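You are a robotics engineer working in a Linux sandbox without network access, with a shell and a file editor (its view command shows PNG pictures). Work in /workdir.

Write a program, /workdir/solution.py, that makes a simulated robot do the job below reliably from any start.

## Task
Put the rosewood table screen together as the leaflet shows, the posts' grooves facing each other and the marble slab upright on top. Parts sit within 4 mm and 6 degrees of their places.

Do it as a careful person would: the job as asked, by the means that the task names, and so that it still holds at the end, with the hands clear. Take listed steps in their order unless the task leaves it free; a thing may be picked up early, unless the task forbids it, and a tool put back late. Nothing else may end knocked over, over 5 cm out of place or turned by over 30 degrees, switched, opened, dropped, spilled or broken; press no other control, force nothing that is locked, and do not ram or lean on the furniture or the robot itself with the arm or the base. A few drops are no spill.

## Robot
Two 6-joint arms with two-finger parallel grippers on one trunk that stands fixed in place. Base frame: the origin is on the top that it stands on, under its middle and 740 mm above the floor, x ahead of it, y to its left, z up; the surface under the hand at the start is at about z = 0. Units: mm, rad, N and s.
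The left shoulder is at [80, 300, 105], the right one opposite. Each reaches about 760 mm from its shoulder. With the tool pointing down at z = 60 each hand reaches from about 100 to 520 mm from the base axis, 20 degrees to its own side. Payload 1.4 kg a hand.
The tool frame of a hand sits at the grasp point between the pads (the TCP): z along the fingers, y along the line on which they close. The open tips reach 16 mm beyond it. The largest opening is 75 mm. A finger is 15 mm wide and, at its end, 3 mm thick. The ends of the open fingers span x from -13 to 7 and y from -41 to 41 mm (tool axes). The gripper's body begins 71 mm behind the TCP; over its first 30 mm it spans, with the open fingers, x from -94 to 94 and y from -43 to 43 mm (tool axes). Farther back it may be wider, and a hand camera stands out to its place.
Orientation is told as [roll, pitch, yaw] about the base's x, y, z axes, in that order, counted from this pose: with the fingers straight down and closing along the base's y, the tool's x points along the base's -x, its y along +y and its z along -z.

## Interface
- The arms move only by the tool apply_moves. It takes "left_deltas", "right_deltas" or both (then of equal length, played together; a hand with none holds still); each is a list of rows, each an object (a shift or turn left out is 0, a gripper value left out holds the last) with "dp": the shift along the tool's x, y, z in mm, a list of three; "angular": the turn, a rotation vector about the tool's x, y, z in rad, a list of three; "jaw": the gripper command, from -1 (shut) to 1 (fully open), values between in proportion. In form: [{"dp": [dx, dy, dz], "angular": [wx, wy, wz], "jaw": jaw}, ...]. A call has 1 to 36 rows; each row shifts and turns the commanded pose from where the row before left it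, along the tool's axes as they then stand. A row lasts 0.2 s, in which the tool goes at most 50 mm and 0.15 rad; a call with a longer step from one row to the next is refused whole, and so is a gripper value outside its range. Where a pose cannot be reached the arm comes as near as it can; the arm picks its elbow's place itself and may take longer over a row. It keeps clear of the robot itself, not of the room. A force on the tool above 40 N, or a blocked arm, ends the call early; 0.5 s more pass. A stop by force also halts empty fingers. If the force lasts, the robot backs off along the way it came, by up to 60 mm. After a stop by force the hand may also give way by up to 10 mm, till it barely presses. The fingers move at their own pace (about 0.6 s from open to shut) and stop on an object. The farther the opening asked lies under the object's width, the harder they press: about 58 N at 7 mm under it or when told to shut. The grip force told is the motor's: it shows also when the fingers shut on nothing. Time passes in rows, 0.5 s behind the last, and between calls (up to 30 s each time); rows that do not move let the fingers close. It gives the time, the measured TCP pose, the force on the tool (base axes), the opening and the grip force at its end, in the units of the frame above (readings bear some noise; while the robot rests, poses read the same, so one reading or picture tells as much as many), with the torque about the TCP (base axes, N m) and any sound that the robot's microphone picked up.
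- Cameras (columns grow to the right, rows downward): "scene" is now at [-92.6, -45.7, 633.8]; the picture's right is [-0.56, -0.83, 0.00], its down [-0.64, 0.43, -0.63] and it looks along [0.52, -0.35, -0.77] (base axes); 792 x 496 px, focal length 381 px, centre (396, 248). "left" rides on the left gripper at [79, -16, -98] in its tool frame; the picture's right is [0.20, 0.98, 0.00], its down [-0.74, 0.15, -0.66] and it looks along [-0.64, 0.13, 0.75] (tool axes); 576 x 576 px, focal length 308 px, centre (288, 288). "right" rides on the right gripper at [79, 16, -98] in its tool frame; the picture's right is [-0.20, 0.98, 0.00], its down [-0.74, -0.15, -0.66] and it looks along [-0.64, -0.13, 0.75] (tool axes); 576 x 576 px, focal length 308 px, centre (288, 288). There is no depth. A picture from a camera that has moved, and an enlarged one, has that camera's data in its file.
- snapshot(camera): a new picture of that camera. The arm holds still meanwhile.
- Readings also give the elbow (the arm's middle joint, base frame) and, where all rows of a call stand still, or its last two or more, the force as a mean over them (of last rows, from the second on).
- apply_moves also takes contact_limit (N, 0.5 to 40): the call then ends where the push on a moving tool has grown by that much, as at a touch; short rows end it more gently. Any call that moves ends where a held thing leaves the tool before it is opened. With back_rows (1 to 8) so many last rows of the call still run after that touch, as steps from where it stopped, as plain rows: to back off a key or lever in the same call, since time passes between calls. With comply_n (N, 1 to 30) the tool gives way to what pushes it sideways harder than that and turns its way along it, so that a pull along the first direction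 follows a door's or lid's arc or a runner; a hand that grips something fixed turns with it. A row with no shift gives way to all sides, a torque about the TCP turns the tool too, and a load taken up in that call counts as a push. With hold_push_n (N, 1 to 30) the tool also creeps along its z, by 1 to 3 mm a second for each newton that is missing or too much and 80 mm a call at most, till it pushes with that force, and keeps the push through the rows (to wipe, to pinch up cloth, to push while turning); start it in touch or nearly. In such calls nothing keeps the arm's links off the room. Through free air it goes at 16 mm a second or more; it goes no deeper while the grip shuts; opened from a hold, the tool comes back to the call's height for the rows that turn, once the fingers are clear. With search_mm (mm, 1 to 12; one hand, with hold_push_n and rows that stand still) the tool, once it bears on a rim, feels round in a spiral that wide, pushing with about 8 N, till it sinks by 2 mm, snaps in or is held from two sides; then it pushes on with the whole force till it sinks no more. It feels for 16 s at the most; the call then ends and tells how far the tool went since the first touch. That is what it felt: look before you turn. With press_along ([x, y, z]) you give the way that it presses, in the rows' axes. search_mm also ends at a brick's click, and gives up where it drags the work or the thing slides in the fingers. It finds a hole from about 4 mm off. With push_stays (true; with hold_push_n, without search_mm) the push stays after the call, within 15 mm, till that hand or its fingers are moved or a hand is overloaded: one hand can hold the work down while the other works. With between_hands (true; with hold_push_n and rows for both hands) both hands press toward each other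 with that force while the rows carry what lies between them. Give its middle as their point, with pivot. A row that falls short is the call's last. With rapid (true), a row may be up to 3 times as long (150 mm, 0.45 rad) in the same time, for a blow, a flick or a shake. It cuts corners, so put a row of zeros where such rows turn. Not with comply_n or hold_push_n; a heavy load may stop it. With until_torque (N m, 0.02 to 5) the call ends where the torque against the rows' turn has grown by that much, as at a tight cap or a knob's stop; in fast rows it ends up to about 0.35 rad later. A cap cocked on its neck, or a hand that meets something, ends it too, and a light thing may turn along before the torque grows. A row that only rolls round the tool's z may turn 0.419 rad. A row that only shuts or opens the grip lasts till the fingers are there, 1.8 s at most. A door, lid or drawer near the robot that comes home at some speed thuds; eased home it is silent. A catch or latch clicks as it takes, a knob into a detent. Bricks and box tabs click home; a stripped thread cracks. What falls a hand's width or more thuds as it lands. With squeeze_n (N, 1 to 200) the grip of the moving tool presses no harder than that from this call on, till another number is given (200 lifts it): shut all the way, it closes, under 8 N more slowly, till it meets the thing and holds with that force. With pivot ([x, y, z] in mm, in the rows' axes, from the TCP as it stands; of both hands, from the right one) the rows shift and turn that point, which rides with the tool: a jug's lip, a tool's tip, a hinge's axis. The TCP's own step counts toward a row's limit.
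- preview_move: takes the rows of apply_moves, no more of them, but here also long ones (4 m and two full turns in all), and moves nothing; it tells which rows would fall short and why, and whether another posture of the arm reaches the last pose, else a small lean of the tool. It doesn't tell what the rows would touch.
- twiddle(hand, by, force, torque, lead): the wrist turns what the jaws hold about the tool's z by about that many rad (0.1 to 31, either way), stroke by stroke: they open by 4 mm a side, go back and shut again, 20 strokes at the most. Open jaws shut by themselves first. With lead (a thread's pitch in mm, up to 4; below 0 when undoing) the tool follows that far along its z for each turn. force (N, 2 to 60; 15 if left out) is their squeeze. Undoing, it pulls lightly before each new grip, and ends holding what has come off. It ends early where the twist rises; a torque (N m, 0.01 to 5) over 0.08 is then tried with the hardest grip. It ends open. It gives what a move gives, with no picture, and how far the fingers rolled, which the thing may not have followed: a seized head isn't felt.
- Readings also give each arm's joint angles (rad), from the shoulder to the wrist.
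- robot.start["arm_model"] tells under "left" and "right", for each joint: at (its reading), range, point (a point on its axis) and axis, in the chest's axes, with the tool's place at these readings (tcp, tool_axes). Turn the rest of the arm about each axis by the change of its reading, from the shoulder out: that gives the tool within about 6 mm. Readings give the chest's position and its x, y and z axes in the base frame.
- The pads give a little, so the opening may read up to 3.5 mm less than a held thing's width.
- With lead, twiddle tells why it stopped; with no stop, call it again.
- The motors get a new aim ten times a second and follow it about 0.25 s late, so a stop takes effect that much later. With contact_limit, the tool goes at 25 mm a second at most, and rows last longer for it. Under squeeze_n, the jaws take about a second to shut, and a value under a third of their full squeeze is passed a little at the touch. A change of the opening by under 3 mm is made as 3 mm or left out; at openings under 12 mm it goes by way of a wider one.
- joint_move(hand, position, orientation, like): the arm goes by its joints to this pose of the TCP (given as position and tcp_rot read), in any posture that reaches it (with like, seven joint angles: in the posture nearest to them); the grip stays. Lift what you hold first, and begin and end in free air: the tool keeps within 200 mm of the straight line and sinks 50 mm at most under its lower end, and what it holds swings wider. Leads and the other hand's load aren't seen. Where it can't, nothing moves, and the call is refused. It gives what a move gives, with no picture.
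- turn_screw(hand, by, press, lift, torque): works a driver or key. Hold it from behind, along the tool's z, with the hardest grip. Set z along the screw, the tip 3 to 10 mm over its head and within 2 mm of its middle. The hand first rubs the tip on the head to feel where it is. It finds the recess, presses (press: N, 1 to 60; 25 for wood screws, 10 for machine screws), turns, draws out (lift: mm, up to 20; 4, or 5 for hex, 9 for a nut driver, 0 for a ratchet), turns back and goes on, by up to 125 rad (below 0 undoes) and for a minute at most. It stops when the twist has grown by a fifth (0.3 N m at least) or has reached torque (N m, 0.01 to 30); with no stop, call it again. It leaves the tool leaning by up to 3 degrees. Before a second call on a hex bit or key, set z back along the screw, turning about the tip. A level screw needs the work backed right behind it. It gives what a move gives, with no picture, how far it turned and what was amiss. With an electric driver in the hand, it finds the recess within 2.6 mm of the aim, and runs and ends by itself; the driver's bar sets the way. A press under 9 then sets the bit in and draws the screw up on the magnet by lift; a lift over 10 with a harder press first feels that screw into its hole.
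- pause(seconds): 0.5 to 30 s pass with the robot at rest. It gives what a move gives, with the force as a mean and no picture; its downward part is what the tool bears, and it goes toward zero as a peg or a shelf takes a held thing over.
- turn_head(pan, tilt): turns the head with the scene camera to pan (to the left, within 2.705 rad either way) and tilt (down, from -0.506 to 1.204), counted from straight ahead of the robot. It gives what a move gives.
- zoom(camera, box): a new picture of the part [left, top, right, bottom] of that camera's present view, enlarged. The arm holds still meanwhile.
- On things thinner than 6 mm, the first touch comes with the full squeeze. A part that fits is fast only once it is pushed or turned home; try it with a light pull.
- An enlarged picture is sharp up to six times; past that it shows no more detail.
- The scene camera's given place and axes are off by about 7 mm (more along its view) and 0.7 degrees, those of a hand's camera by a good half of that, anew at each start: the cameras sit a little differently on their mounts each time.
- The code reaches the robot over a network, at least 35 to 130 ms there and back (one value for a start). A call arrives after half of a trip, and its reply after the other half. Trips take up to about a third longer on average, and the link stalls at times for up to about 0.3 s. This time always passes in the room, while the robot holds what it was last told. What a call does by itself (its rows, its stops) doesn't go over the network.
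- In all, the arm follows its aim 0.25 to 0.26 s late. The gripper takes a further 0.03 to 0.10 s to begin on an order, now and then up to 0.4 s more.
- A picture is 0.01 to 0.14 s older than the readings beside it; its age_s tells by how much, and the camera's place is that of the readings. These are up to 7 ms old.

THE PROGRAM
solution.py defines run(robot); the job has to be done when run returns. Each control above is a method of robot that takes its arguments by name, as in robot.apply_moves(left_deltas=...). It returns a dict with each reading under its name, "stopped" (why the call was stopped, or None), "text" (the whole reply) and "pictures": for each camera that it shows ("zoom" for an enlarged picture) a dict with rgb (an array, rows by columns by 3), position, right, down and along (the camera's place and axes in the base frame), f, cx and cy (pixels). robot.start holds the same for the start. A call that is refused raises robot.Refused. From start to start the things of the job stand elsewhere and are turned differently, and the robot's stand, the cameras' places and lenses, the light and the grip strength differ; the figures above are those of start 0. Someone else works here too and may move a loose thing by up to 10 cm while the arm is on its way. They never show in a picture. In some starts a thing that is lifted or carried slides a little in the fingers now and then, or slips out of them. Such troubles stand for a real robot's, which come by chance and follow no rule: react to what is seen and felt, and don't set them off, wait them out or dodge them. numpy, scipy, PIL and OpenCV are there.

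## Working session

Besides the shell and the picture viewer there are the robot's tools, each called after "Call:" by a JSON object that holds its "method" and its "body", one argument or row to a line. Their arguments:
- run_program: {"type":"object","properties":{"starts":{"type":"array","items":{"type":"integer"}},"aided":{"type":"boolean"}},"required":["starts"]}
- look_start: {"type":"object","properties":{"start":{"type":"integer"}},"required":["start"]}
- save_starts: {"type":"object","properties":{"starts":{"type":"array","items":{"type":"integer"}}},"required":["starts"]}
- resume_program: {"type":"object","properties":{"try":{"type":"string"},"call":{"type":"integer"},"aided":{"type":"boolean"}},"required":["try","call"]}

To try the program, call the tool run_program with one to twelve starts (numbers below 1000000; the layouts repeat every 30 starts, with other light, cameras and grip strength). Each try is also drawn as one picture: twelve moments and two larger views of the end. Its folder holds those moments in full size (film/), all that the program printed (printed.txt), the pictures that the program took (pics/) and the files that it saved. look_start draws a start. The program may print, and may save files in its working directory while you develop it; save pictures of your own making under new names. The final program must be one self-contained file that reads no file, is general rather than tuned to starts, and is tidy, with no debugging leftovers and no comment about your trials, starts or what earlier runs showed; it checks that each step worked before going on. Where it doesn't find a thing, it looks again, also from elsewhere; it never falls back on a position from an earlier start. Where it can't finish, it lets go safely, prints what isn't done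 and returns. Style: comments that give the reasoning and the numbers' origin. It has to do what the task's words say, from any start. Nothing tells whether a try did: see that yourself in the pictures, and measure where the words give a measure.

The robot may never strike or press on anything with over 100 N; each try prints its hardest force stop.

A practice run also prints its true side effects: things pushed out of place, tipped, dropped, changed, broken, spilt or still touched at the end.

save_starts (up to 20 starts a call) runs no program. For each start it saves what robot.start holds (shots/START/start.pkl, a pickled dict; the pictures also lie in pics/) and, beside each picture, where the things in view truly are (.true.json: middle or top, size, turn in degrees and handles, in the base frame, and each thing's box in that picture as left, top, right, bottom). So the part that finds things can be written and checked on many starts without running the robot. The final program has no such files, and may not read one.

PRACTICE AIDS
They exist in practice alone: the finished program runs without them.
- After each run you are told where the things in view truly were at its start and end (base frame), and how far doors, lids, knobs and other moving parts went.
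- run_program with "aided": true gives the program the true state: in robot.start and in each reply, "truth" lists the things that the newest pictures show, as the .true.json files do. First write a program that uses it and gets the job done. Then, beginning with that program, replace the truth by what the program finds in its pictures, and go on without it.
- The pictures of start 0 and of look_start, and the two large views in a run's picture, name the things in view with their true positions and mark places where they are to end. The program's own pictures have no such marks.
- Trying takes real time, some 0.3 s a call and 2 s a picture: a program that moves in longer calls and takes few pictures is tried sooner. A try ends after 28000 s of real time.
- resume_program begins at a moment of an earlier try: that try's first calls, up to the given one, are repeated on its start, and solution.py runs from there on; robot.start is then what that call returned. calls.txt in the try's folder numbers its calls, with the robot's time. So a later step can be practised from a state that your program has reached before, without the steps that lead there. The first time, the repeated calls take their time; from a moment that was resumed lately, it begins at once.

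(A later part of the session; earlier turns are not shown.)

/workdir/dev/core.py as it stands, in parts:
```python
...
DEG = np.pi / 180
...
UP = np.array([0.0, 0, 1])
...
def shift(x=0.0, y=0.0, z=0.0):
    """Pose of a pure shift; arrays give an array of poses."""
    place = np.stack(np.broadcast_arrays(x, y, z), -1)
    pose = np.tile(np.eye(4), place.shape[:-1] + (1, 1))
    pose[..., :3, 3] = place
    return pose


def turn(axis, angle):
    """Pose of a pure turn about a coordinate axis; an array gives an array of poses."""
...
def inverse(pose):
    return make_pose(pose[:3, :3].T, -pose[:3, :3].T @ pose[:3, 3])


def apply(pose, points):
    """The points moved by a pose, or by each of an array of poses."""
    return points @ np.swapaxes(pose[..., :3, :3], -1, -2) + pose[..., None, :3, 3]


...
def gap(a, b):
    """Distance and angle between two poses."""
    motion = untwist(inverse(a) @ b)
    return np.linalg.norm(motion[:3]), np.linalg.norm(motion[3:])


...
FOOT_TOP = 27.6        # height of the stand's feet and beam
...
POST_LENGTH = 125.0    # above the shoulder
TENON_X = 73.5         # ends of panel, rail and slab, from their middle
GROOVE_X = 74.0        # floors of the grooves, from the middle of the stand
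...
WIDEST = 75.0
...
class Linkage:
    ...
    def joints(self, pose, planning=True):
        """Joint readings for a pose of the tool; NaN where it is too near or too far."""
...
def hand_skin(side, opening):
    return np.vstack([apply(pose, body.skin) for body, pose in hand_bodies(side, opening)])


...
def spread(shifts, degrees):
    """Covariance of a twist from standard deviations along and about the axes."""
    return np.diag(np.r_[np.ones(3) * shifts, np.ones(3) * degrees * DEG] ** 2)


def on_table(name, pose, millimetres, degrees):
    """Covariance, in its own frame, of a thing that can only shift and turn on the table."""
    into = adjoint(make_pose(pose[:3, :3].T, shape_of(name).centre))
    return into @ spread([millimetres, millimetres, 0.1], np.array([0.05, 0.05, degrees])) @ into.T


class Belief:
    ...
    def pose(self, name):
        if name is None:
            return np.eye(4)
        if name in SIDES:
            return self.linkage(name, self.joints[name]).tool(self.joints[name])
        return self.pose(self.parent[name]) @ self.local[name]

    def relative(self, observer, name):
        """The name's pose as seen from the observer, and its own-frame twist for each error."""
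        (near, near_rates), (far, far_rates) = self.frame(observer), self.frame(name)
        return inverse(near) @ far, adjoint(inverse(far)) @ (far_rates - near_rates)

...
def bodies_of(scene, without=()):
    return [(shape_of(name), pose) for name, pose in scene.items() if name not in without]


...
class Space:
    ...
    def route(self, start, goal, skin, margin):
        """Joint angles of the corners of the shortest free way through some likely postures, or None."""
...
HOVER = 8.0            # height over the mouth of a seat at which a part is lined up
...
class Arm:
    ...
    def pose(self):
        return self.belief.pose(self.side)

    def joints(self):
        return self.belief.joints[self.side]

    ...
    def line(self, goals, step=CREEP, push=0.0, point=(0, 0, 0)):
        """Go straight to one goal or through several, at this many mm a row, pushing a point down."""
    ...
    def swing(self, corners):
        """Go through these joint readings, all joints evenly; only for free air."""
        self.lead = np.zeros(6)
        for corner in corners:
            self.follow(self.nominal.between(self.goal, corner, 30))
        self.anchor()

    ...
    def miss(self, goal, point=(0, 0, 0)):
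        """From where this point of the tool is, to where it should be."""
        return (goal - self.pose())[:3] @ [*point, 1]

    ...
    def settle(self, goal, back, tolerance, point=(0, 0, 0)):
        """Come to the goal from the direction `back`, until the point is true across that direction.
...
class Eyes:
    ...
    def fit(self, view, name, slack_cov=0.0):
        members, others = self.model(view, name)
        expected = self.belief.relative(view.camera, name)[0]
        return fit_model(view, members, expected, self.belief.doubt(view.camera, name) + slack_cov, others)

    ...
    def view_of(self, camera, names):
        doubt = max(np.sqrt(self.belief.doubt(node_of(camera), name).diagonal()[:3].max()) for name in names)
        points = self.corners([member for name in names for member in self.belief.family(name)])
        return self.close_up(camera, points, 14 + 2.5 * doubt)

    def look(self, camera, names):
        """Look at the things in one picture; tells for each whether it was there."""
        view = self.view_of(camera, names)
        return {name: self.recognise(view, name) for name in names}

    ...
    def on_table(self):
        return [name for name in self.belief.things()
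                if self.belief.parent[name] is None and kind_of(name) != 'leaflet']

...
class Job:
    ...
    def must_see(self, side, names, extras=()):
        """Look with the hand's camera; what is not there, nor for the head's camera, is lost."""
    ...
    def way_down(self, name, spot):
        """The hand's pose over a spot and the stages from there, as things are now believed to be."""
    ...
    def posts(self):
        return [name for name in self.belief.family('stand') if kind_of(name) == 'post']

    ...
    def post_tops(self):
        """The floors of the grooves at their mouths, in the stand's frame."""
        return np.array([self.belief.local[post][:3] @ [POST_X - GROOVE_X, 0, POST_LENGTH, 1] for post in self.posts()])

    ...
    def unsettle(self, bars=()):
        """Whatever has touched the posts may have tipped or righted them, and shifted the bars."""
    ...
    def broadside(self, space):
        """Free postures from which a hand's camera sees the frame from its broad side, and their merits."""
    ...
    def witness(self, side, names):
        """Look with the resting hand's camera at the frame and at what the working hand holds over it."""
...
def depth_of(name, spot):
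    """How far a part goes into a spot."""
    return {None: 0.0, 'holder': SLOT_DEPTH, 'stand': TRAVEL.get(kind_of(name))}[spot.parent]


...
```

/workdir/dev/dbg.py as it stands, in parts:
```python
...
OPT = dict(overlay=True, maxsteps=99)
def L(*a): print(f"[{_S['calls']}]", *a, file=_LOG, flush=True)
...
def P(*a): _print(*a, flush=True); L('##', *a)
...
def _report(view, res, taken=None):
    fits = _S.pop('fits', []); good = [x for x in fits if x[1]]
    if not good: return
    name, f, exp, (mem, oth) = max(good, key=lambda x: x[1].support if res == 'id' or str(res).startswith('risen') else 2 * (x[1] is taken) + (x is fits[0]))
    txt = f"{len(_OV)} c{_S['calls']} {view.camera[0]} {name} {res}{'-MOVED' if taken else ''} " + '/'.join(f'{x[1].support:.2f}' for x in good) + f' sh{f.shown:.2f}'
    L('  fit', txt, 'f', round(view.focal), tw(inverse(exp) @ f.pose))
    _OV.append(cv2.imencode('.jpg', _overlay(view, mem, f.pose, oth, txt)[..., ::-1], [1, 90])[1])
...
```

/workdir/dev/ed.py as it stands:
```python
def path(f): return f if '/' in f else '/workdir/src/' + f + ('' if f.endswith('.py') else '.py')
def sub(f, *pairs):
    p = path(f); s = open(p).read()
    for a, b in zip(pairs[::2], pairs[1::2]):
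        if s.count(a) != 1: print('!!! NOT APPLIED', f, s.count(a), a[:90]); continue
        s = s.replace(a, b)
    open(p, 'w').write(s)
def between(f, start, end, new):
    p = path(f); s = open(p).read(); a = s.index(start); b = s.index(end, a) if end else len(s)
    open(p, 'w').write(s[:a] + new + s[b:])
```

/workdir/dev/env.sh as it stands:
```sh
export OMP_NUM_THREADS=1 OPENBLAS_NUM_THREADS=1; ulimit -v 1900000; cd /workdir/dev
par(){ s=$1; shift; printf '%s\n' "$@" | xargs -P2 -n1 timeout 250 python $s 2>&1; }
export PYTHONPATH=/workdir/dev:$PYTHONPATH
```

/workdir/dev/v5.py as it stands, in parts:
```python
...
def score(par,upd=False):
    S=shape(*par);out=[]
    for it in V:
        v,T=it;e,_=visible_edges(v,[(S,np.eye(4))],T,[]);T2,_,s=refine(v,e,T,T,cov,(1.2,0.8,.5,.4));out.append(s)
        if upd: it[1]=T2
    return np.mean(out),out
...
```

Call:
{"method": "resume_program", "body": {
  "try": "061_start170",
  "call": 540
}}

```text
start 170: the program ran to its end; ended at 998 s after 65 calls; force stops 0; side effects: none; picture: runs/064_start170/film.png
truly, at the start (base frame, mm): screen stand middle [357.0, -204.0, 14.0], turned 91.0 degrees; grooved post middle [162.0, -416.0, 9.0], turned 76.0 degrees; grooved post middle [250.0, -424.0, 9.0], turned 67.0 degrees; carved bracket middle [310.0, 91.0, 46.0], turned 169.0 degrees; carved bracket middle [302.0, 52.0, 46.0], turned 169.0 degrees; carved bracket middle [295.0, 12.0, 46.0], turned 169.0 degrees; carved bracket middle [287.0, -27.0, 46.0], turned 169.0 degrees; carved panel middle [345.0, 23.0, 25.0], turned -101.0 degrees; cross rail middle [414.0, -426.0, 8.0], turned -99.0 degrees; marble slab middle [391.0, 14.0, 89.0], turned -101.0 degrees; small block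 middle [378.0, 275.0, 11.0], turned 10.0 degrees; large cap block middle [413.0, 360.0, 18.0], turned -82.0 degrees; small block middle [388.0, 210.0, 11.0], turned -76.0 degrees; small block middle [306.0, 307.0, 11.0], turned -87.0 degrees; small block middle [306.0, 239.0, 11.0], turned -99.0 degrees; small block middle [306.0, 375.0, 11.0], turned -6.0 degrees
truly, at the end (base frame, mm): screen stand middle [322.0, -201.0, 14.0], turned -15.0 degrees; grooved post middle [246.0, -180.0, 82.0], turned -16.0 degrees; grooved post middle [398.0, -221.0, 82.0], turned 165.0 degrees; carved bracket middle [405.0, -193.0, 53.0], turned 75.0 degrees; carved bracket middle [254.0, -152.0, 53.0], turned 75.0 degrees; carved bracket middle [239.0, -208.0, 53.0], turned -105.0 degrees; carved panel middle [322.0, -200.0, 47.0], turned 165.0 degrees; cross rail middle [322.0, -201.0, 74.0], turned -15.0 degrees; marble slab middle [323.0, -201.0, 164.0], turned 165.0 degrees; small block middle [306.0, 375.0, 11.0], turned -6.0 degrees; small block middle [238.0, 375.0, 11.0], turned -83.0 degrees; small block middle [306.0, 307.0, 11.0], turned -87.0 degrees; small block middle [238.0, 307.0, 11.0], turned 5.0 degrees; column plinth middle [328.0, 500.0, 69.0], turned -90.0 degrees; large cap block middle [413.0, 360.0, 18.0], turned -82.0 degrees; small block middle [306.0, 239.0, 11.0], turned -99.0 degrees
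c605 The screen is put together.
sbr****
end calls 605 pics 19 real 774s sim 998s
```

```bash
cd /workdir/dev; . ./env.sh; ./lg 64_start170 560 596 "jaw"; grep -n "swing" ../runs/064_start170/log.txt | cut -c1-120
```

```text
[560] fit 10 c560 r slab True 0.86/0.91/0.89 sh0.35 f 362 [0.1 -0.2 0. -0.1 -0. -0. ]
[561] fit 11 c561 s stand True 0.58/0.58 sh0.45 f 1157 [0. 0. -0. 0. -0. 0.]
[561] tops [73.9 0. ] [-74.5 -0.2]
[562] line to [310.5 -197.1 312.9] miss [-0.8 -0.4 -2.1] F [1.2 2.1 0.8] w 13.8
[563] line to [310.5 -197.1 312.9] miss [-1. -1. 1.2] F [0.6 1.7 0.8] w 13.8
[564] line to [310.5 -197.1 312.9] miss [0.6 0.6 -0.2] F [0.4 2.1 -0.1] w 13.8
[565] line to [310.5 -197.1 312.9] miss [0.4 1.1 0.1] F [0.1 1.5 -2. ] w 13.8
[565] settled [0.1 1. 0.2] rot [-0.1 0.1 -0.1] F [0.1 1.5 -2. ]
[566] fit 12 c566 s slab True 0.92/0.94/0.95 sh0.07 f 752 [0.1 -2.1 -0.1 -0.4 -0.1 -0.3]
[566] fit 13 c566 s stand True 0.61/0.61 sh0.46 f 752 [0.1 0.1 -0. 0. -0. 0. ]
[569] fit 14 c569 l stand True 0.53/0.52 sh0.62 f 636 [-1.1 -0.8 0.4 -0.1 0. -0.2]
[570] fit 15 c570 l stand True 0.57/0.57 sh0.62 f 408 [-0. -0.1 0. -0. -0. -0. ]
[570] fit 16 c570 l post1 True 0.63/0.69/0.66/0.68 sh0.62 f 408 [-0. -0. 0.1 0. -0. 0.4]
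[570] fit 17 c570 l post2 True 0.58/0.64/0.59/0.64 sh0.60 f 408 [0. -0. 0.1 -0. 0. -0.3]
[570] fit 18 c570 l slab True 0.80/0.83/0.83 sh0.41 f 408 [-1. 0.1 0.2 -0. -0.1 -0. ]
[573] fit 19 c573 r slab True 0.84/0.90/0.93 sh0.35 f 308 [0.1 0. -0.1 0. -0. -0. ]
[574] fit 20 c574 s stand True 0.57/0.57 sh0.46 f 1153 [-0.1 -0. -0. 0. -0. 0. ]
[574] tops [74. 0.] [-74.4 -0.2]
[575] line to [311.2 -197. 312.9] miss [0. -0.8 -0.9] F [0.4 1.1 -1.2] w 13.8
[575] settled [0.1 -0.1 -0.9] rot [-0.1 0. 0.2] F [0.4 1.1 -1.2]
[575] tops [74. 0.] [-74.4 -0.2]
[576] line to [311.2 -197. 299.9] miss [-0.7 -0.1 -0.4] F [-0.1 1.5 -1.6] w 13.8
[577] line to [307.3 -196. 291. ] miss [-2.1 -0.6 -4.2] F [0. 2.2 0. ] w 13.8
[578] line to [307.3 -196. 296.2] miss [0.2 -0.9 1. ] F [-0.4 2. 2.8] w 13.8
[578] ## rub 2.9 [-4.2 -2.4 -5.2] -> [0.7 -1.4 -3.9]
[579] line to [305.4 -195.5 294.8] miss [-0.1 -0.5 -0.8] F [1.5 1.9 -0.4] w 13.8
[580] line to [305.4 -195.5 294.8] miss [0.1 -0.9 0.6] F [-1. 1.4 2.2] w 13.8
[580] ## rub 2.9 [-1.3 -0.9 -3.9] -> [0.5 -1.5 -2.9]
[581] line to [306. -193.1 293.9] miss [0.3 -1.1 -0.9] F [0.9 2.1 -0.3] w 13.8
[582] line to [306. -193.1 293.9] miss [0.5 -0.3 0.2] F [0.4 2.1 2. ] w 13.8
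[582] ## rub 2.9 [1.2 0.9 -2.9] -> [0.4 -1. -2.7]
[583] line to [304.7 -197.9 293.6] miss [0.5 -0.2 -0.2] F [0.6 2.2 0.2] w 13.8
[584] line to [304.7 -197.9 293.6] miss [2.2 -1.8 10.7] F [0.6 3.1 -0.2] w 13.8
[584] ## rub 2.9 [-0.9 -5.9 -2.6] -> [7.9 -0.6 11. ]
[585] line to [314.5 -200.5 282.5] miss [-0.6 0.8 0.4] F [-0.5 -0.3 -0.9] w 13.8
[586] line to [317.3 -198.6 269.1] miss [0.3 1.7 -1.2] F [-0.2 2.8 0.1] w 13.8
[587] line to [317.3 -198.6 255.4] miss [1. 1.1 -0.6] F [0.2 1.4 -1.2] w 13.8
[588] line to [317.3 -198.6 241.6] miss [1.1 1.6 1.1] F [1.6 1.4 -1. ] w 13.8
[589] line to [317.3 -198.6 227.8] miss [1.3 1.3 -3.2] F [0.1 0.1 0.2] w 13.8
[590] line to [316. -199.9 231. ] miss [0.7 -0.7 -0.4] F [1. -0.3 -0.6] w 13.8
[592] line to [316. -199.9 251. ] miss [1.3 0.9 2.9] F [0.2 -1.6 -3.1] w 29.7
[593] line to [316. -199.9 287. ] miss [0.3 -0.1 3.2] F [-0.4 -1.1 -1.6] w 29.7
[594] fit 21 c594 r stand True 0.68/0.69 sh0.03 f 308 [0.8 -0.2 0.3 -0. -0.1 -0. ]
[594] fit 22 c594 r slab True 0.75/0.78/0.77 sh0.17 f 308 [-0.2 -0. -0.2 -0.1 -0.2 0. ]
[596] ## take stock
17:[543]    swing right [0.56, 0.15, 1.58, 0.58, 0.66, 0.48] err mrad [ -0.8   1.7 -12.3   3.9   1.1  -2.2]
34:[556]    swing right [0.73, -0.29, 1.47, 1.24, -0.79, -0.71] err mrad [-4.   6.3 -1.5  3.2  9.9 -1.6]
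52:[568]    swing left [-0.62, 0.25, 1.4, 1.01, -0.74, -1.42] err mrad [ 1.  -4.1 -4.7 -0.6 -2.9  5.8]
58:[572]    swing left [0.29, -0.35, 1.4, 1.4, 0.0, 0.0] err mrad [-3.5  7.3 -4.7  4.6  2.9 -1. ]
93:[596]    swing right [-0.79, -0.35, 1.4, 1.4, 0.0, 0.0] err mrad [-3.3  0.5 -5.9  4.1  2.7 -0.5]
98:[600]    swing left [-0.7, 0.49, 1.11, 1.13, -0.75, -1.16] err mrad [-0.1 -3.3 -6.6  3.1 -0.8  1.9]
103:[604]    swing left [0.29, -0.35, 1.4, 1.4, 0.0, 0.0] err mrad [-5.5 -2.8  4.  -5.  -1.4 -6.2]
```

```bash
cd /workdir/dev; cat build.py; cat xdrop.py | head -30; grep -n "^def fit_model" -A48 ../src/e_vision.py; grep -n "WEIGHTS" ../src/b_parts.py
```

```text
import glob,sys,base64,zlib
src=''.join(open(f).read() for f in sorted(glob.glob('/workdir/src/[a-z]_*.py'))).rstrip()+'\n'
open('/workdir/dev/core.py','w').write(src)
if len(sys.argv)>1:
    extra=''
    for f in sys.argv[1:]:
        if f.endswith('.py'): extra+='\n'+open('/workdir/dev/'+f).read()
        elif f.endswith('.pkl'): extra+='\nSTATE=%r\n'%base64.b64encode(zlib.compress(open(f,'rb').read())).decode()
        elif '=' in f: extra+='\nOPT.update(%s)\n'%f
    open('/workdir/solution.py','w').write(src+extra)

# --- experiment: let the panel go in mid-swing, to practise the recovery
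_D = dict(armed=False, n=0)
@_wrap(Job, 'put')
def _(o, s, move, spot):
    _D['armed'] = move.name == OPT.get('what', 'panel') and spot.parent == 'stand' and _D['n'] < len(OPT['drops'])
    return o(s, move, spot)
@_wrap(Arm, 'swing')
def _(o, s, corners):
    if not _D['armed']: return o(s, corners)
    _D['armed'] = False; way = []; at = s.goal
    for c in corners: way += list(s.nominal.between(at, c, 30)); at = c
    k = max(3, int((OPT['drops'][_D['n']] or np.random.uniform(0.1, 0.7)) * len(way))); _D['n'] += 1; play = s.play
    def drop(rows):
        rows[max(len(rows) - 2, 0)]['jaw'] = 2 * (s.opening() + 5) / 75 - 1; play(rows)
    s.lead = np.zeros(6); s.play = drop; s.follow(way[max(k - 30, 0):k]); del s.play
    s.robot.pause(seconds=1); s.set_opening(0.0); P('DROP at', s.pose()[:3, 3])
    raise Trouble('dropped')
@_wrap(Job, 'step')
def _(o, s):
    if _S['truth']: P('truth', [(t.get('middle'), t.get('turn')) for t in _S['truth'] if OPT.get('what', 'panel') in str(t.get('name', t))][:1], end='') if 0 else L('truth', [t for t in _S['truth'] if OPT.get('what', 'panel') in str(t)][:1])
    n = OPT.get('what', 'panel')
    if s.belief.parent.get(n, 0) is None: T = s.belief.pose(n); P('believed', (T @ [*shape_of(n).centre, 1])[:3].round(), 'up', (T[2, :3] * 57.3).round(), 'true', [(t['centre'], t.get('foot_top_z')) for t in _S['truth'] or [] if kind_of(n) in t['name'] and t['centre'][2] < 45])
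    if s.belief.parent.get(n) == 'stand' and not OPT.get('finish'): raise SystemError('seated')
    return o(s)
@_wrap(Job, 'withdraw')
def _(o, s):
    if OPT.pop('parked', 0):
        for a in s.arms.values(): a.restart(s.robot.pause(seconds=0.5)); a.squeezing = False; a.anchor()
        s.working = None; s.eyes.turn_head(0.0); s.eyes.forget(OPT.get('what', 'panel'))
197:def fit_model(view, members, expected, cov, others):
198-    """Fit the members, as one rigid body, near their expected pose; None if too little shows."""
199-    cov = cov + spread(0.05, 0.02)
200-    edges, _ = visible_edges(view, members, expected, others)
201-    if len(edges.points) < 20:
202-        return None
203-    motion = view.motion(expected, edges.points)
204-    doubt = np.sqrt(np.einsum('nik,kl,nil->', motion, cov, motion) / len(motion))
205-    starts = [expected] + (likely_poses(view, edges, expected, cov) if doubt > 0.8 else [])
206-
207-    def merit(result):
208-        off = untwist(inverse(expected) @ result[0])
209-        return result[2] - 0.003 * off @ np.linalg.solve(cov, off)
210-
211-    pose = max((refine(view, edges, start, expected, cov, (min(doubt, 1.6), 1.0, 0.6))
212-                for start in starts), key=merit)[0]
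213-    edges, shown = visible_edges(view, members, pose, others)
214-    if len(edges.points) < 20:
215-        return None
216-    return Fit(*refine(view, edges, pose, expected, cov, (0.6, 0.45, 0.4)), shown, edges)
217-
218-
219-def agreement(view, pose, edges, reach=0.6):
220-    """How clearly the picture has an edge within about so many mm of each sample, from 0 to 1."""
221-    pixels, normals, scale = view.normals(pose, edges)
222-    reach = max(reach * np.median(scale), 0.9)
223-    targets, clarity = view.nearest_edges(pixels, normals, reach)
224-    return clarity / (1 + (((targets - pixels) * normals).sum(1) / reach) ** 2) ** 2
225-
226-
227-def slide_of(view, shape, pose):
228-    """How far a tall thing has slid down along its long edges, which leaves only its ends to tell."""
229-    def evidence(slide):
230-        slid = pose @ shift(z=-slide)
231-        edges, _ = visible_edges(view, [(shape, np.eye(4))], slid, [])
232-        ends = Edges(*(field[np.abs(edges.ways[:, 1]) > 0.9] for field in edges))
233-        return (agreement(view, slid, ends, 1.2) - 0.3).sum() if len(ends.points) else 0.0
234-
235-    found = {slide: evidence(slide) for slide in np.arange(0, 24.0)}
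236-    slide = max(found, key=found.get)
237-    return slide if slide > 1 and found[slide] > max(found[0] + 1.5, 0.8) else 0.0
238-
239-
240-def outdoes(view, fit, other):
241-    """Whether a fit explains the picture clearly better than another of the same model.
242-
243-    Short of a great gain, only the edges that the two put in different places have a say: along
244-    the line of sight a pose can stray by several millimetres and gain 0.1 on all the rest.
245-    """
129:WEIGHTS = {'stand': 2.5, 'post': 0.4, 'bracket': 0.1, 'panel': 0.4, 'rail': 0.4, 'slab': 3.0}
```

```bash
cd /workdir/dev; . ./env.sh; cat > xslab.py <<'EOF'

# --- experiment: the witness stays out and measures the slab's ends after every leg
_X = dict(side=None)
def _ends(T): return np.array([(T @ [e * TENON_X, 0, 0, 1])[:3] - [0, 0, FOOT_TOP + POST_LENGTH] for e in (1, -1)])
def _measure(job, tag):
    b, side = job.belief, _X['side']
    rel = inverse(b.pose('stand')) @ b.pose('slab'); txt = f'{tag:7s} read {_ends(rel).ravel()}'
    if side:
        view = job.eyes.view_of(side, ['stand', 'slab']); _S.pop('fits', None)
        st = job.eyes.fit(view, 'stand', on_table('stand', b.pose('stand'), 1.5, 0.5)); sl = job.eyes.fit(view, 'slab', spread(2, 1.0))
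        _report(view, 'id'); seen = inverse(st.pose) @ sl.pose; tops = []
        for p in job.posts():
            f = job.eyes.fit(view, p, spread(0.3, np.array([2, 2, 0.5])))
            tops.append((inverse(st.pose) @ f.pose @ [4, 0, 125, 1])[:2] if f else [np.nan] * 2)
        txt += f' seen {_ends(seen).ravel()} tops {np.ravel(tops)} stand {(inverse(b.relative(view.camera, "stand")[0]) @ st.pose)[:2, 3]}'
    L('## X', txt)
def _stay(s, side, names):
    if _X['side']: s.eyes.look(side, ['stand', *names]); return
    things = {name: s.belief.pose(name) for name in s.belief.things()}
    arm, space, skin = s.arms[side], s.room.space(side, bodies_of(things), False), hand_skin(side, WIDEST)
    _, postures, merits = s.broadside(space)
    for q in postures[np.argsort(-merits)[:20]]:
        if corners := space.route(arm.joints(), q, skin, 35.0):
            arm.swing(corners); s.eyes.look(side, ['stand']); s.eyes.look(side, ['stand', *names]); _X['side'] = side; return
Job.witness = _stay
_put = Job.put
def _xput(s, move, spot):
    if move.name != 'slab': return _put(s, move, spot)
    def first_lower(arm, stages): raise StopIteration
    s.lower = first_lower
    try: _put(s, move, spot)
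    except StopIteration: pass
    del s.lower; arm = s.arms[move.side]
    for n, variant in enumerate(OPT['variants']):
        L('## X ---- variant', variant); _trial(s, arm, spot, variant)
        over, stages = s.way_down('slab', spot)
        arm.line([shift(z=14) @ arm.pose(), shift(z=6) @ over]); s.must_see(move.side, ['slab'], s.posts())
        over, stages = s.way_down('slab', spot); arm.settle(over, UP, 1.0, stages[0].point)
        s.unsettle(); s.witness(_X['side'], [*s.posts(), 'slab']); s.must_see(move.side, ['slab'])
        over, stages = s.way_down('slab', spot); arm.settle(over, UP, 1.0, stages[0].point)
    raise SystemError('done')
Job.put = _xput
def _trial(s, arm, spot, variant):
    over, stages = s.way_down('slab', spot); _measure(s, 'over')
    for tag, goal in zip(('first', 'home', 'second'), [*stages[0].way, *stages[1].way]):
        arm.line(goal); L('## X', f'{tag:7s} goal', _ends(inverse(s.belief.pose('stand')) @ goal @ s.belief.local['slab']).ravel()); _measure(s, tag)
EOF
python build.py dbg.py xslab.py "variants=[0,0,0,0]" ../runs/061_start170/state_540.pkl
```

```text
(no output)
```

Call:
{"method": "resume_program", "body": {
  "try": "061_start170",
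  "call": 540
}}

```text
start 170: the program ran to its end; ended at 1026 s after 98 calls; force stops 0; side effects: screen slab is still touched; picture: runs/065_start170/film.png
truly, at the start (base frame, mm): screen stand middle [357.0, -204.0, 14.0], turned 91.0 degrees; grooved post middle [162.0, -416.0, 9.0], turned 76.0 degrees; grooved post middle [250.0, -424.0, 9.0], turned 67.0 degrees; carved bracket middle [310.0, 91.0, 46.0], turned 169.0 degrees; carved bracket middle [302.0, 52.0, 46.0], turned 169.0 degrees; carved bracket middle [295.0, 12.0, 46.0], turned 169.0 degrees; carved bracket middle [287.0, -27.0, 46.0], turned 169.0 degrees; carved panel middle [345.0, 23.0, 25.0], turned -101.0 degrees; cross rail middle [414.0, -426.0, 8.0], turned -99.0 degrees; marble slab middle [391.0, 14.0, 89.0], turned -101.0 degrees; small block middle [378.0, 275.0, 11.0], turned 10.0 degrees; large cap block middle [413.0, 360.0, 18.0], turned -82.0 degrees; small block middle [388.0, 210.0, 11.0], turned -76.0 degrees; small block middle [306.0, 307.0, 11.0], turned -87.0 degrees; small block middle [306.0, 239.0, 11.0], turned -99.0 degrees; small block middle [306.0, 375.0, 11.0], turned -6.0 degrees
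truly, at the end (base frame, mm): screen stand middle [322.0, -201.0, 14.0], turned -15.0 degrees; grooved post middle [247.0, -180.0, 82.0], turned -15.0 degrees; grooved post middle [397.0, -221.0, 82.0], turned 163.0 degrees; carved bracket middle [405.0, -193.0, 53.0], turned 75.0 degrees; carved bracket middle [255.0, -152.0, 53.0], turned 75.0 degrees; carved bracket middle [239.0, -208.0, 53.0], turned -106.0 degrees; carved panel middle [322.0, -200.0, 47.0], turned 165.0 degrees; cross rail middle [322.0, -201.0, 74.0], turned -15.0 degrees; marble slab middle [319.0, -198.0, 247.0], turned 165.0 degrees; slotted holder middle [342.0, 24.0, 11.0], turned -101.0 degrees; small block middle [388.0, 210.0, 11.0], turned -76.0 degrees; leaflet middle [573.0, -216.0, 133.0], turned -90.0 degrees; small block middle [306.0, 239.0, 11.0], turned -99.0 degrees; small block middle [238.0, 239.0, 11.0], turned -102.0 degrees; small block middle [378.0, 275.0, 11.0], turned 10.0 degrees; small block middle [306.0, 307.0, 11.0], turned -87.0 degrees
EXC SystemError('done')
sbr
end calls 638 pics 41 real 200s sim 1026s
```

```bash
cd /workdir/runs; grep "## X\|MOVED" $(ls -d 0*_start170 | tail -1)/log.txt | sed -E 's/ +/ /g; s/\[ /[/g; s/## X//' | cut -c1-200
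```

```text
[546] fit 3 c546 r slab True-MOVED 0.78/0.90/0.95 sh0.30 f 308 [0.2 -0. -0.4 0.1 0.6 -0. ]
[573]  ---- variant 0
[574]  over read [76.3 -0. 16. -70.5 -0.7 7.2] seen [76. 0.1 16.2 -70.7 -0.7 7.4] tops [74. 0.4 -74.7 -1.4] stand [0.2 -0. ]
[575]  first goal [76. 0. 4. -70.7 -0.2 -5. ]
[576]  first read [76.1 -0.3 4.5 -70.7 -1. -4.3] seen [75.8 -0.6 4.7 -71. -0.9 -4.1] tops [74. 0.7 -74.6 -1.3] stand [0.2 -0.1]
[577]  home goal [72. 0. 4. -74.7 -0.2 -5. ]
[578]  home read [71.3 2.1 3.9 -75.4 1.2 -4.5] seen [71.5 0.6 3.8 -75.2 0.1 -4.5] tops [74. 0.4 -75.9 -1.1] stand [0.2 0.1]
[579]  second goal [72. 0. -5. -74.7 -0.2 -14. ]
[580]  second read [70.8 0.7 -4.9 -75.9 0.2 -13. ] seen [71. -0.6 -5.2 -75.8 1.2 -12.9] tops [73.9 1.9 -76.6 -0.9] stand [0.3 -0. ]
[589]  ---- variant 0
[590]  over read [76.1 0.3 16.9 -70.6 0.6 7.6] seen [76.2 -0.6 16.8 -70.5 2. 8. ] tops [73.9 0.3 -74.5 -0.8] stand [0.1 -0.2]
[591]  first goal [76.1 0.1 4. -70.6 0. -5. ]
[592]  first read [76.1 0.3 3.1 -70.6 0.6 -5.6] seen [76.2 0.5 3.1 -70.5 0.7 -5.7] tops [74. 0.2 -74.7 -0.7] stand [0.1 -0.2]
[593]  home goal [72.1 0.1 4. -74.6 0. -5. ]
[594]  home read [73.4 0.8 4.4 -73.2 1.2 -5.5] seen [73.8 0.1 4.8 -72.9 0.9 -5.1] tops [74. 0.2 -74.8 -0.6] stand [0.1 -0.1]
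[595]  second goal [72.1 0.1 -5. -74.6 0. -14. ]
[596]  second read [72.2 -0.5 -5.2 -74.5 0.1 -14.6] seen [72.4 -1.1 -4.9 -74.3 -0.4 -14.3] tops [73.9 0.3 -75.4 -1. ] stand [0.2 -0.1]
[607]  ---- variant 0
[608]  over read [76.1 -0. 16.1 -70.6 -0.3 7.3] seen [76.6 -1.2 16.3 -70.1 -1. 7.5] tops [73.8 0. -74.7 -1.2] stand [-0.1 0.3]
[609]  first goal [76.1 0. 4. -70.6 0. -5. ]
[610]  first read [76.6 0.7 4.8 -70.1 0.7 -4.4] seen [77.5 -0.7 4.7 -69.2 1.7 -4.2] tops [73.7 0.7 -74.9 -1.1] stand [-0.1 0.3]
[611]  home goal [72.1 0. 4. -74.6 0. -5. ]
[612]  home read [73.1 1.5 4.7 -73.6 2.1 -4.8] seen [73.7 0.8 4.8 -73. 1.7 -4.7] tops [73.8 0.2 -78.5 -0.4] stand [-0.1 0.4]
[613]  second goal [72.1 0. -5. -74.6 0. -14. ]
[614]  second read [72.7 1.4 -3.1 -74. 2.4 -12.3] seen [73.6 0.3 -3. -73.1 1.6 -12.4] tops [73.9 1.1 -79.1 -0.4] stand [-0. 0.4]
[624]  ---- variant 0
[625]  over read [74.2 0.2 17.6 -72.5 0.8 8.9] seen [74.4 -1.2 17.2 -72.3 1.6 9. ] tops [73.8 0.3 -78. -0.5] stand [0.3 0.1]
[626]  first goal [74.5 0.1 4. -72.3 0.8 -5. ]
[627]  first read [75.9 -0.9 5. -70.7 0.1 -4.8] seen [75.6 -0.1 5.1 -71. 0.9 -4.8] tops [73.8 0.4 -78. -0.3] stand [0.3 0. ]
[628]  home goal [70.5 0.1 4. -76.3 0.9 -5. ]
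[629]  home read [72.2 1.3 5.7 -74.5 1.9 -4.2] seen [72.7 0.7 5.7 -74. 1.7 -4.3] tops [73.8 0.4 -79.2 -0. ] stand [0.3 0. ]
[630]  second goal [70.5 0.1 -5. -76.3 0.9 -14. ]
[631]  second read [72.2 0.5 -2.7 -74.5 1.5 -12.8] seen [72.7 -0. -2.6 -73.9 1.4 -12.8] tops [73.9 1. -79.6 -0.2] stand [0.4 0.1]
[637] fit 59 c637 r slab True-MOVED 0.75/0.91/0.89 sh0.36 f 372 [0.9 0.3 -0.1 0.1 -0.3 -0. ]
```

```bash
cd /workdir/dev; . ./env.sh; python - <<'EOF'
from ed import between
between('/workdir/dev/xslab.py', 'def _trial', None, '''def _trial(s, arm, spot, variant):
    over, stages = s.way_down('slab', spot)
    first, home, second = [*stages[0].way, *stages[1].way]
    legs = {'A': [('first', [first]), ('second', [home, second])], 'B': [('first', [first]), ('home', [home]), ('second', [second])]}[variant]
    for tag, goals in legs:
        arm.line(goals)
        if tag != 'home': _measure(s, tag)
''')
EOF
python build.py dbg.py xslab.py "variants='AAAABBAABB'" ../runs/061_start170/state_540.pkl
```

```text
(no output)
```

Call:
{"method": "resume_program", "body": {
  "try": "061_start170",
  "call": 540
}}

```text
start 170: the program ran to its end; ended at 1149 s after 170 calls; force stops 0; side effects: screen slab is still touched; picture: runs/066_start170/film.png
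truly, at the start (base frame, mm): screen stand middle [357.0, -204.0, 14.0], turned 91.0 degrees; grooved post middle [162.0, -416.0, 9.0], turned 76.0 degrees; grooved post middle [250.0, -424.0, 9.0], turned 67.0 degrees; carved bracket middle [310.0, 91.0, 46.0], turned 169.0 degrees; carved bracket middle [302.0, 52.0, 46.0], turned 169.0 degrees; carved bracket middle [295.0, 12.0, 46.0], turned 169.0 degrees; carved bracket middle [287.0, -27.0, 46.0], turned 169.0 degrees; carved panel middle [345.0, 23.0, 25.0], turned -101.0 degrees; cross rail middle [414.0, -426.0, 8.0], turned -99.0 degrees; marble slab middle [391.0, 14.0, 89.0], turned -101.0 degrees; small block middle [378.0, 275.0, 11.0], turned 10.0 degrees; large cap block middle [413.0, 360.0, 18.0], turned -82.0 degrees; small block middle [388.0, 210.0, 11.0], turned -76.0 degrees; small block middle [306.0, 307.0, 11.0], turned -87.0 degrees; small block middle [306.0, 239.0, 11.0], turned -99.0 degrees; small block middle [306.0, 375.0, 11.0], turned -6.0 degrees
truly, at the end (base frame, mm): screen stand middle [322.0, -201.0, 14.0], turned -15.0 degrees; grooved post middle [247.0, -178.0, 82.0], turned -15.0 degrees; grooved post middle [397.0, -221.0, 82.0], turned 164.0 degrees; carved bracket middle [405.0, -193.0, 53.0], turned 75.0 degrees; carved bracket middle [255.0, -152.0, 53.0], turned 75.0 degrees; carved bracket middle [239.0, -208.0, 53.0], turned -106.0 degrees; cross rail middle [323.0, -200.0, 74.0], turned -16.0 degrees; marble slab middle [321.0, -199.0, 247.0], turned 165.0 degrees; slotted holder middle [342.0, 24.0, 11.0], turned -101.0 degrees; small block middle [388.0, 210.0, 11.0], turned -76.0 degrees; leaflet middle [573.0, -216.0, 133.0], turned -90.0 degrees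; small block middle [306.0, 239.0, 11.0], turned -99.0 degrees; small block middle [238.0, 239.0, 11.0], turned -102.0 degrees; small block middle [378.0, 275.0, 11.0], turned 10.0 degrees; small block middle [306.0, 307.0, 11.0], turned -87.0 degrees; small block middle [238.0, 307.0, 11.0], turned 5.0 degrees
EXC SystemError('done')
sbr
end calls 710 pics 63 real 343s sim 1149s
```

```bash
cd /workdir/runs; grep "## X\|MOVED" $(ls -d 0*_start170 | tail -1)/log.txt | sed -E 's/ +/ /g; s/\[ /[/g; s/## X//; s/ stand .*//' | cut -c1-200
```

```text
[546] fit 3 c546 r slab True-MOVED 0.78/0.91/0.95 sh0.26 f 308 [0.1 -0. -0.3 0.2 0.6 0. ]
[575]  ---- variant A
[577]  first read [76.2 1.3 3.5 -70.5 1. -5.3] seen [76. 0.9 3.9 -70.7 1. -5.1] tops [74.3 -0.6 -76.3 -0.9]
[579]  second read [75.2 3.6 0.2 -71.4 4.2 -10.7] seen [75.3 3. 0.7 -71.3 3.8 -10.3] tops [76.5 0.1 -77.3 -0.8]
[591]  ---- variant A
[593]  first read [74.7 1. 3.2 -72. 1.9 -5.5] seen [74.8 0.5 3.6 -71.9 1.9 -5.2] tops [73.9 0.8 -77.3 -0.6]
[595]  second read [73.9 3.4 0.1 -72.7 3.6 -10.4] seen [73.8 2.9 0.6 -72.9 3.3 -10.2] tops [75.1 1.5 -78.7 -0.5]
[607]  ---- variant A
[609]  first read [75.1 -0.9 3.5 -71.7 0.2 -5.4] seen [74.5 -1.5 2.9 -72.2 1.9 -5.4] tops [74.4 -0.6 -78.8 -0.2]
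[611]  second read [72.2 0.1 -2.9 -74.4 1.7 -12.5] seen [72.7 -0.9 -3.4 -74. 3. -12.4] tops [74.4 0.1 -79.6 0.1]
[619]  ---- variant A
[621]  first read [76.5 0.4 5.1 -70.2 0.8 -4.1] seen [76.2 0.3 4.8 -70.5 2.9 -4. ] tops [74.2 0.1 -76.1 -1. ]
[623]  second read [74.7 4.1 0.7 -71.9 4.7 -10.1] seen [74.6 4.5 0.7 -72. 5. -10. ] tops [76. 1.2 -78. -0.6]
[632]  ---- variant B
[634]  first read [74.8 -0.8 4. -71.9 0.6 -5.2] seen [75.1 -0.5 4.3 -71.6 0.7 -5.1] tops [73.9 0.9 -78.7 -0.7]
[637]  second read [72.6 -0.5 -3.5 -74.1 1.2 -13.3] seen [73.1 -1.1 -3.6 -73.6 2.5 -13.1] tops [74.1 1.1 -79.7 -0.5]
[649]  ---- variant B
[651]  first read [74.9 0.3 3. -71.8 0.2 -5.3] seen [75.7 -0.1 2.8 -71. 0.4 -5.6] tops [73.9 0.9 -76.4 -0.6]
[654]  second read [75.6 3. 0.7 -70.9 4.6 -11.3] seen [76.4 3.2 0.9 -70.1 4.8 -11.2] tops [77.1 1.1 -76.3 -0.9]
[662]  ---- variant A
[664]  first read [74.6 0.3 3.1 -72.2 0.1 -5.1] seen [75.2 0.3 3.2 -71.6 0.4 -5.1] tops [74. 0.3 -74.8 -0.9]
[666]  second read [70.3 1.1 -4.3 -76.3 1.2 -14. ] seen [71. 0.9 -4.3 -75.7 1.3 -14.1] tops [75.6 0.1 -77.3 -0.4]
[668] fit 70 c668 r slab True-MOVED 0.75/0.88/0.92 sh0.35 f 368 [1.8 0.2 0.2 0.1 -0.5 0. ]
[675]  ---- variant A
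[677]  first read [76. 0.8 4.4 -70.8 0.2 -4.5] seen [76.7 0.2 4.3 -70. 0.1 -4.8] tops [73.6 1.2 -74.6 -0.7]
[679]  second read [72.1 -0.4 -4.3 -74.6 -0.4 -13.7] seen [72.5 -0.5 -4.5 -74.2 -0.3 -13.8] tops [73.6 1.7 -75.4 -0.8]
[687]  ---- variant B
[689]  first read [75.7 0.3 3. -71. 0.1 -5.6] seen [76.1 -0.5 2.6 -70.7 1.6 -5.7] tops [73.7 1. -74.5 -0.8]
[692]  second read [72.6 0.5 -4.5 -74. 0.9 -14.4] seen [73.2 0.6 -4.2 -73.4 0.9 -14.3] tops [73.8 2. -75. -0.4]
[698]  ---- variant B
[700]  first read [76. 1. 3. -70.7 1.2 -5.6] seen [75.8 0.5 2.4 -70.9 2.9 -5.6] tops [73.9 0.1 -74.8 -0.8]
[703]  second read [74.1 2.3 0.7 -72.5 3. -10.2] seen [74.2 1.8 0.3 -72.4 4.8 -10. ] tops [75.7 0.6 -75.5 -0.4]
```

```bash
cd /workdir/dev; . ./env.sh; python - <<'EOF'
from ed import sub, between
sub('j_job', '''        aside, rise = near * (ASIDE + max(GROOVE_X - abs(span[0]) / 2, 0)), TENON_X * SLANT
        # The farther the end hangs below the hand, the less well it is known; missing the groove is the lesser harm.
        wide = aside + near * 0.7 * DEG * inverse(held)[2, 3]
        over, first, home, second = (mouths @ shift(x, 0, z) @ turn(Y, near * SLANT) @ inverse(held) for x, z in (
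            (-wide, rise + HOVER), (-wide, rise - 5), (aside, rise - 5), (aside, -rise - 5)))
''', '''        aside, rise = END_GAP + TENON_X - abs(span[0]) / 2, TENON_X * SLANT
        over, first, home, second = (
            mouths @ shift(near * x, 0, z) @ turn(Y, near * SLANT) @ inverse(held) for x, z in (
                (-aside, rise + HOVER), (-aside, rise - 5), (max(aside, 0), rise - 5), (max(aside, 0), -rise - 5)))
''', '''# That leaves 2 mm either way before the shoulder lands on the post or the tenon misses the groove.
SLANT, ASIDE = 3.5 * DEG, 1.1
''', '''# With this gap to the groove's floor, it may be 2 mm off either way before the shoulder lands on the
# post, or the tenon only grazes the groove's lip and pushes the post aside.
SLANT, END_GAP = 3.5 * DEG, 1.4
''')
EOF
python build.py dbg.py xslab.py "variants='AAAAAAAAAAAA'" ../runs/061_start170/state_540.pkl
```

```text
(no output)
```

Call:
{"method": "resume_program", "body": {
  "try": "061_start170",
  "call": 540
}}

```text
start 170: the program ran to its end; ended at 1154 s after 179 calls; force stops 0; side effects: screen slab is still touched; picture: runs/067_start170/film.png
truly, at the start (base frame, mm): screen stand middle [357.0, -204.0, 14.0], turned 91.0 degrees; grooved post middle [162.0, -416.0, 9.0], turned 76.0 degrees; grooved post middle [250.0, -424.0, 9.0], turned 67.0 degrees; carved bracket middle [310.0, 91.0, 46.0], turned 169.0 degrees; carved bracket middle [302.0, 52.0, 46.0], turned 169.0 degrees; carved bracket middle [295.0, 12.0, 46.0], turned 169.0 degrees; carved bracket middle [287.0, -27.0, 46.0], turned 169.0 degrees; carved panel middle [345.0, 23.0, 25.0], turned -101.0 degrees; cross rail middle [414.0, -426.0, 8.0], turned -99.0 degrees; marble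 slab middle [391.0, 14.0, 89.0], turned -101.0 degrees; small block middle [378.0, 275.0, 11.0], turned 10.0 degrees; large cap block middle [413.0, 360.0, 18.0], turned -82.0 degrees; small block middle [388.0, 210.0, 11.0], turned -76.0 degrees; small block middle [306.0, 307.0, 11.0], turned -87.0 degrees; small block middle [306.0, 239.0, 11.0], turned -99.0 degrees; small block middle [306.0, 375.0, 11.0], turned -6.0 degrees
truly, at the end (base frame, mm): screen stand middle [322.0, -201.0, 14.0], turned -15.0 degrees; grooved post middle [247.0, -180.0, 82.0], turned -15.0 degrees; grooved post middle [397.0, -221.0, 82.0], turned 164.0 degrees; carved bracket middle [405.0, -193.0, 53.0], turned 75.0 degrees; carved bracket middle [255.0, -152.0, 53.0], turned 75.0 degrees; carved bracket middle [239.0, -208.0, 53.0], turned -106.0 degrees; carved panel middle [322.0, -200.0, 47.0], turned 165.0 degrees; cross rail middle [322.0, -200.0, 74.0], turned -15.0 degrees; marble slab middle [318.0, -197.0, 248.0], turned 166.0 degrees; slotted holder middle [342.0, 24.0, 11.0], turned -101.0 degrees; small block middle [388.0, 210.0, 11.0], turned -76.0 degrees; leaflet middle [573.0, -216.0, 133.0], turned -90.0 degrees; small block middle [306.0, 239.0, 11.0], turned -99.0 degrees; small block middle [238.0, 239.0, 11.0], turned -102.0 degrees; small block middle [378.0, 275.0, 11.0], turned 10.0 degrees; small block middle [306.0, 307.0, 11.0], turned -87.0 degrees
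EXC SystemError('done')
sbr
end calls 719 pics 73 real 365s sim 1154s
```

```bash
cd /workdir/runs; grep "## X\|MOVED" $(ls -d 0*_start170 | tail -1)/log.txt | grep -v variant | sed -E 's/ +/ /g; s/\[ /[/g; s/## X//; s/ stand .*//' | cut -c1-200
```

```text
[546] fit 3 c546 r slab True-MOVED 0.78/0.92/0.95 sh0.26 f 308 [0.2 -0. -0.3 0.1 0.6 0. ]
[574]  first read [73.9 -1. 4.2 -72.9 -1. -4.5] seen [73.4 -0.9 4.3 -73.4 -0.7 -4.2] tops [73.9 0.5 -74.3 0.4]
[576]  second read [71.6 0.2 -5.4 -75.2 -0.4 -14.1] seen [71.9 0.2 -5.1 -74.9 -0.6 -13.7] tops [74.2 0.9 -75.6 0.2]
[588]  first read [73.2 -0.8 2.9 -73.5 -0.6 -6.6] seen [73.7 -1.2 3.4 -73. -0.5 -6. ] tops [74. 0.4 -74.3 0.5]
[590]  second read [73.7 -1.2 -5.9 -73. -0.4 -15. ] seen [73.7 -1.2 -5.7 -73.1 -0.1 -14.8] tops [73.9 1.3 -74.2 1. ]
[604]  first read [73.9 -0.1 5.2 -72.8 0. -3.5] seen [74. -0.3 5.4 -72.8 0.2 -3.1] tops [73.7 0.5 -74.2 0.5]
[606]  second read [74.9 3. 0.3 -71.7 3.3 -11.2] seen [75.7 2.6 0.8 -70.8 3.1 -10.5] tops [77.2 0.3 -74.6 2.5]
[616]  first read [74.2 -1.4 4.4 -72.5 -0.7 -4.7] seen [73.8 -1.1 4.3 -72.9 -0.1 -4.5] tops [74. -0.1 -74.4 0.3]
[618]  second read [77.1 -0.8 0.8 -69.4 0.8 -11.1] seen [77.6 -0.8 1.3 -68.9 1. -10.5] tops [77.7 0.1 -74.4 1.2]
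[628]  first read [73.4 0.7 5. -73.4 0.6 -4. ] seen [73.7 0.4 5.3 -73.1 1. -3.4] tops [73.9 0.4 -74.2 1.3]
[630]  second read [71.4 0.6 -4.9 -75.4 0.8 -13.3] seen [71.7 0.1 -4.8 -75.1 0.2 -13. ] tops [74.1 1.4 -76. 0.5]
[638]  first read [73.8 0.5 4.6 -72.9 0.2 -4.4] seen [73.8 0.7 4.9 -72.9 0.8 -3.9] tops [73.7 0.5 -74.3 0.8]
[640]  second read [72.7 1. -4. -74. 1.3 -13.8] seen [73.2 0.5 -3.8 -73.5 0.8 -13.2] tops [74. 1.4 -74.6 0.8]
[648]  first read [74.2 0.6 4.3 -72.6 0.4 -4.8] seen [74.7 0.5 4.7 -72. 0.6 -4.4] tops [73.8 0.5 -74.2 0.8]
[650]  second read [73.4 0.4 -4.9 -73.3 1.5 -14.1] seen [73.7 0.2 -4.6 -73. 1.4 -13.7] tops [74.1 1.1 -74.5 1.4]
[658]  first read [73. 1. 3.5 -73.7 1. -5.2] seen [73.5 0.6 4.1 -73.2 1.1 -4.5] tops [73.8 0.4 -74.4 1.1]
[660]  second read [74.1 3.4 0.4 -72.5 4.1 -10.6] seen [74.9 3.3 0.7 -71.7 3.9 -9.9] tops [76.9 0.9 -74.5 3.1]
[674]  first read [73.1 0.5 3.3 -73.6 0.3 -5.6] seen [73.5 0.2 3.2 -73.2 0.1 -5.5] tops [74. 0.3 -74.4 0.6]
[676]  second read [74.4 2.3 0.6 -72.2 3.3 -10.6] seen [74.4 2.9 0.6 -72.1 3.5 -10.4] tops [75.6 1.3 -74.5 3.1]
[685]  first read [73.3 -0.4 3.2 -73.4 0.5 -5.8] seen [73.6 -0.7 2.9 -73.1 0.7 -5.7] tops [74.1 0.1 -74.4 1.1]
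[687]  second read [73.1 -1.8 -5.9 -73.6 -0.2 -14.7] seen [73.3 -1.5 -5.8 -73.4 0.1 -14.5] tops [74.1 0.5 -74.4 1. ]
[696]  first read [74.7 -0. 5.1 -72. 0.5 -4.4] seen [74.6 -0.1 5. -72.2 0.6 -4.1] tops [73.9 0.6 -74.3 0.9]
[698]  second read [75.2 3.5 0.6 -71.3 4. -11.1] seen [75.5 3.2 0.7 -71. 3.7 -10.8] tops [77. 1.2 -74.5 3. ]
[707]  first read [74.3 -0.9 4.9 -72.3 1.2 -5. ] seen [74.2 -0.4 5. -72.5 1.8 -4.7] tops [73.9 0.9 -74.2 2. ]
[709]  second read [73. -1.9 -5. -73.6 -0.2 -14.4] seen [73.3 -1.6 -5.1 -73.4 0. -14.3] tops [73.9 1. -74.2 1.2]
```

```bash
cd /workdir/dev; . ./env.sh; python - <<'EOF'
from ed import between, sub
between('/workdir/dev/xslab.py', 'def _xput', None, '''def _legs(s, spot, v):
    side, g1, g2, extra = v[:4]
    belief, depth = s.belief, depth_of('slab', spot)
    goal, held = belief.pose(spot.parent) @ spot.pose, belief.local['slab']
    ends = apply(inverse(spot.pose), s.post_tops())[:, :2]; span = ends[0] - ends[1]
    mouths = goal @ shift(*ends.mean(0), depth) @ turn(Z, np.arctan(span[1] / span[0]))
    near = np.sign(inverse(held)[0, 0]) * side; play = abs(span[0]) / 2 - TENON_X; slant = (v[4] if len(v) > 4 else 3.5) * DEG; rise = TENON_X * slant
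    home = max(g2 - play, 0)
    poses = [mouths @ shift(near * x, 0, z) @ turn(Y, near * slant) @ inverse(held) for x, z in ((play - g1, rise + HOVER), (play - g1, rise - 5), (home, rise - 5), (home + extra, -rise - 5))]
    return poses, [held[:3] @ [e * TENON_X, 0, 0, 1] for e in (near, -near)]
def _state(job):
    b, side = job.belief, _X['side']; view = job.eyes.view_of(side, ['stand', 'slab'])
    st = job.eyes.fit(view, 'stand', on_table('stand', b.pose('stand'), 1.5, 0.5)); sl = job.eyes.fit(view, 'slab', spread(2, 1.0))
    e = _ends(inverse(st.pose) @ sl.pose); tops = []
    for p in job.posts():
        f = job.eyes.fit(view, p, spread(0.3, np.array([2, 2, 0.5]))); tops.append((inverse(st.pose) @ f.pose @ [4, 0, 125, 1])[:2])
    tops = np.array(sorted(tops, key=lambda t: -t[0])); _S.pop('fits', None)
    near = int(inverse(b.local['slab'])[0, 0] < 0); k = [near, 1 - near]
    e = e if e[0, 0] > 0 else e[::-1]
    if (inverse(b.pose('stand')) @ b.pose('slab'))[0, 0] < 0: k = k[::-1]
    return f'gap(near,far) {(np.abs(tops[:, 0]) - np.abs(e[:, 0]))[k]} dy {(e[:, 1] - tops[:, 1])[k]} z {e[k, 2]} tops {np.abs(tops[k, 0])}'
def _xput(s, move, spot):
    if move.name != 'slab': return _put(s, move, spot)
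    def first_lower(arm, stages): raise StopIteration
    s.lower = first_lower
    try: _put(s, move, spot)
    except StopIteration: pass
    del s.lower; arm = s.arms[move.side]; score = {}
    for v in OPT['variants'] * OPT.get('rounds', 1):
        (over, first, home, second), points = _legs(s, spot, v); arm.settle(over, UP, 1.0, points[0])
        arm.line(first); m1 = arm.miss(first, points[0]); res = 'ok'
        if -m1[2] > 2.8: res = 'B1'
        else:
            arm.line([home, second]); m2 = arm.miss(second, points[1])
            if -m2[2] > 2.8: res = 'B2'
        L('## X', v, res, _state(s)); score.setdefault(str(v), []).append(res)
        arm.line([shift(z=16) @ arm.pose(), shift(z=2) @ over]); s.must_see(move.side, ['slab'])
        s.unsettle(); s.witness(_X['side'], [*s.posts(), 'slab'])
    for k, r in score.items(): P(k, *r)
    raise SystemError('done')
Job.put = _xput
''')
EOF
python build.py dbg.py xslab.py "variants=[(-1,2.0,1.4,0),(1,1.4,2.6,0),(1,1.4,1.4,2.5)],rounds=8" ../runs/061_start170/state_540.pkl; cat > xl <<'EOF'
#!/bin/bash
cd /workdir/runs; grep "## X\|MOVED" $(ls -d 0*_start$1 | tail -1)/log.txt | sed -E 's/ +/ /g; s/\[ /[/g; s/## X//; s/^\[[0-9]+\] +//; s/gap\(near,far\)/gap/' | sort -s -t')' -k1,1 | cut -c1-200
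EOF
chmod +x xl
```

```text
(no output)
```

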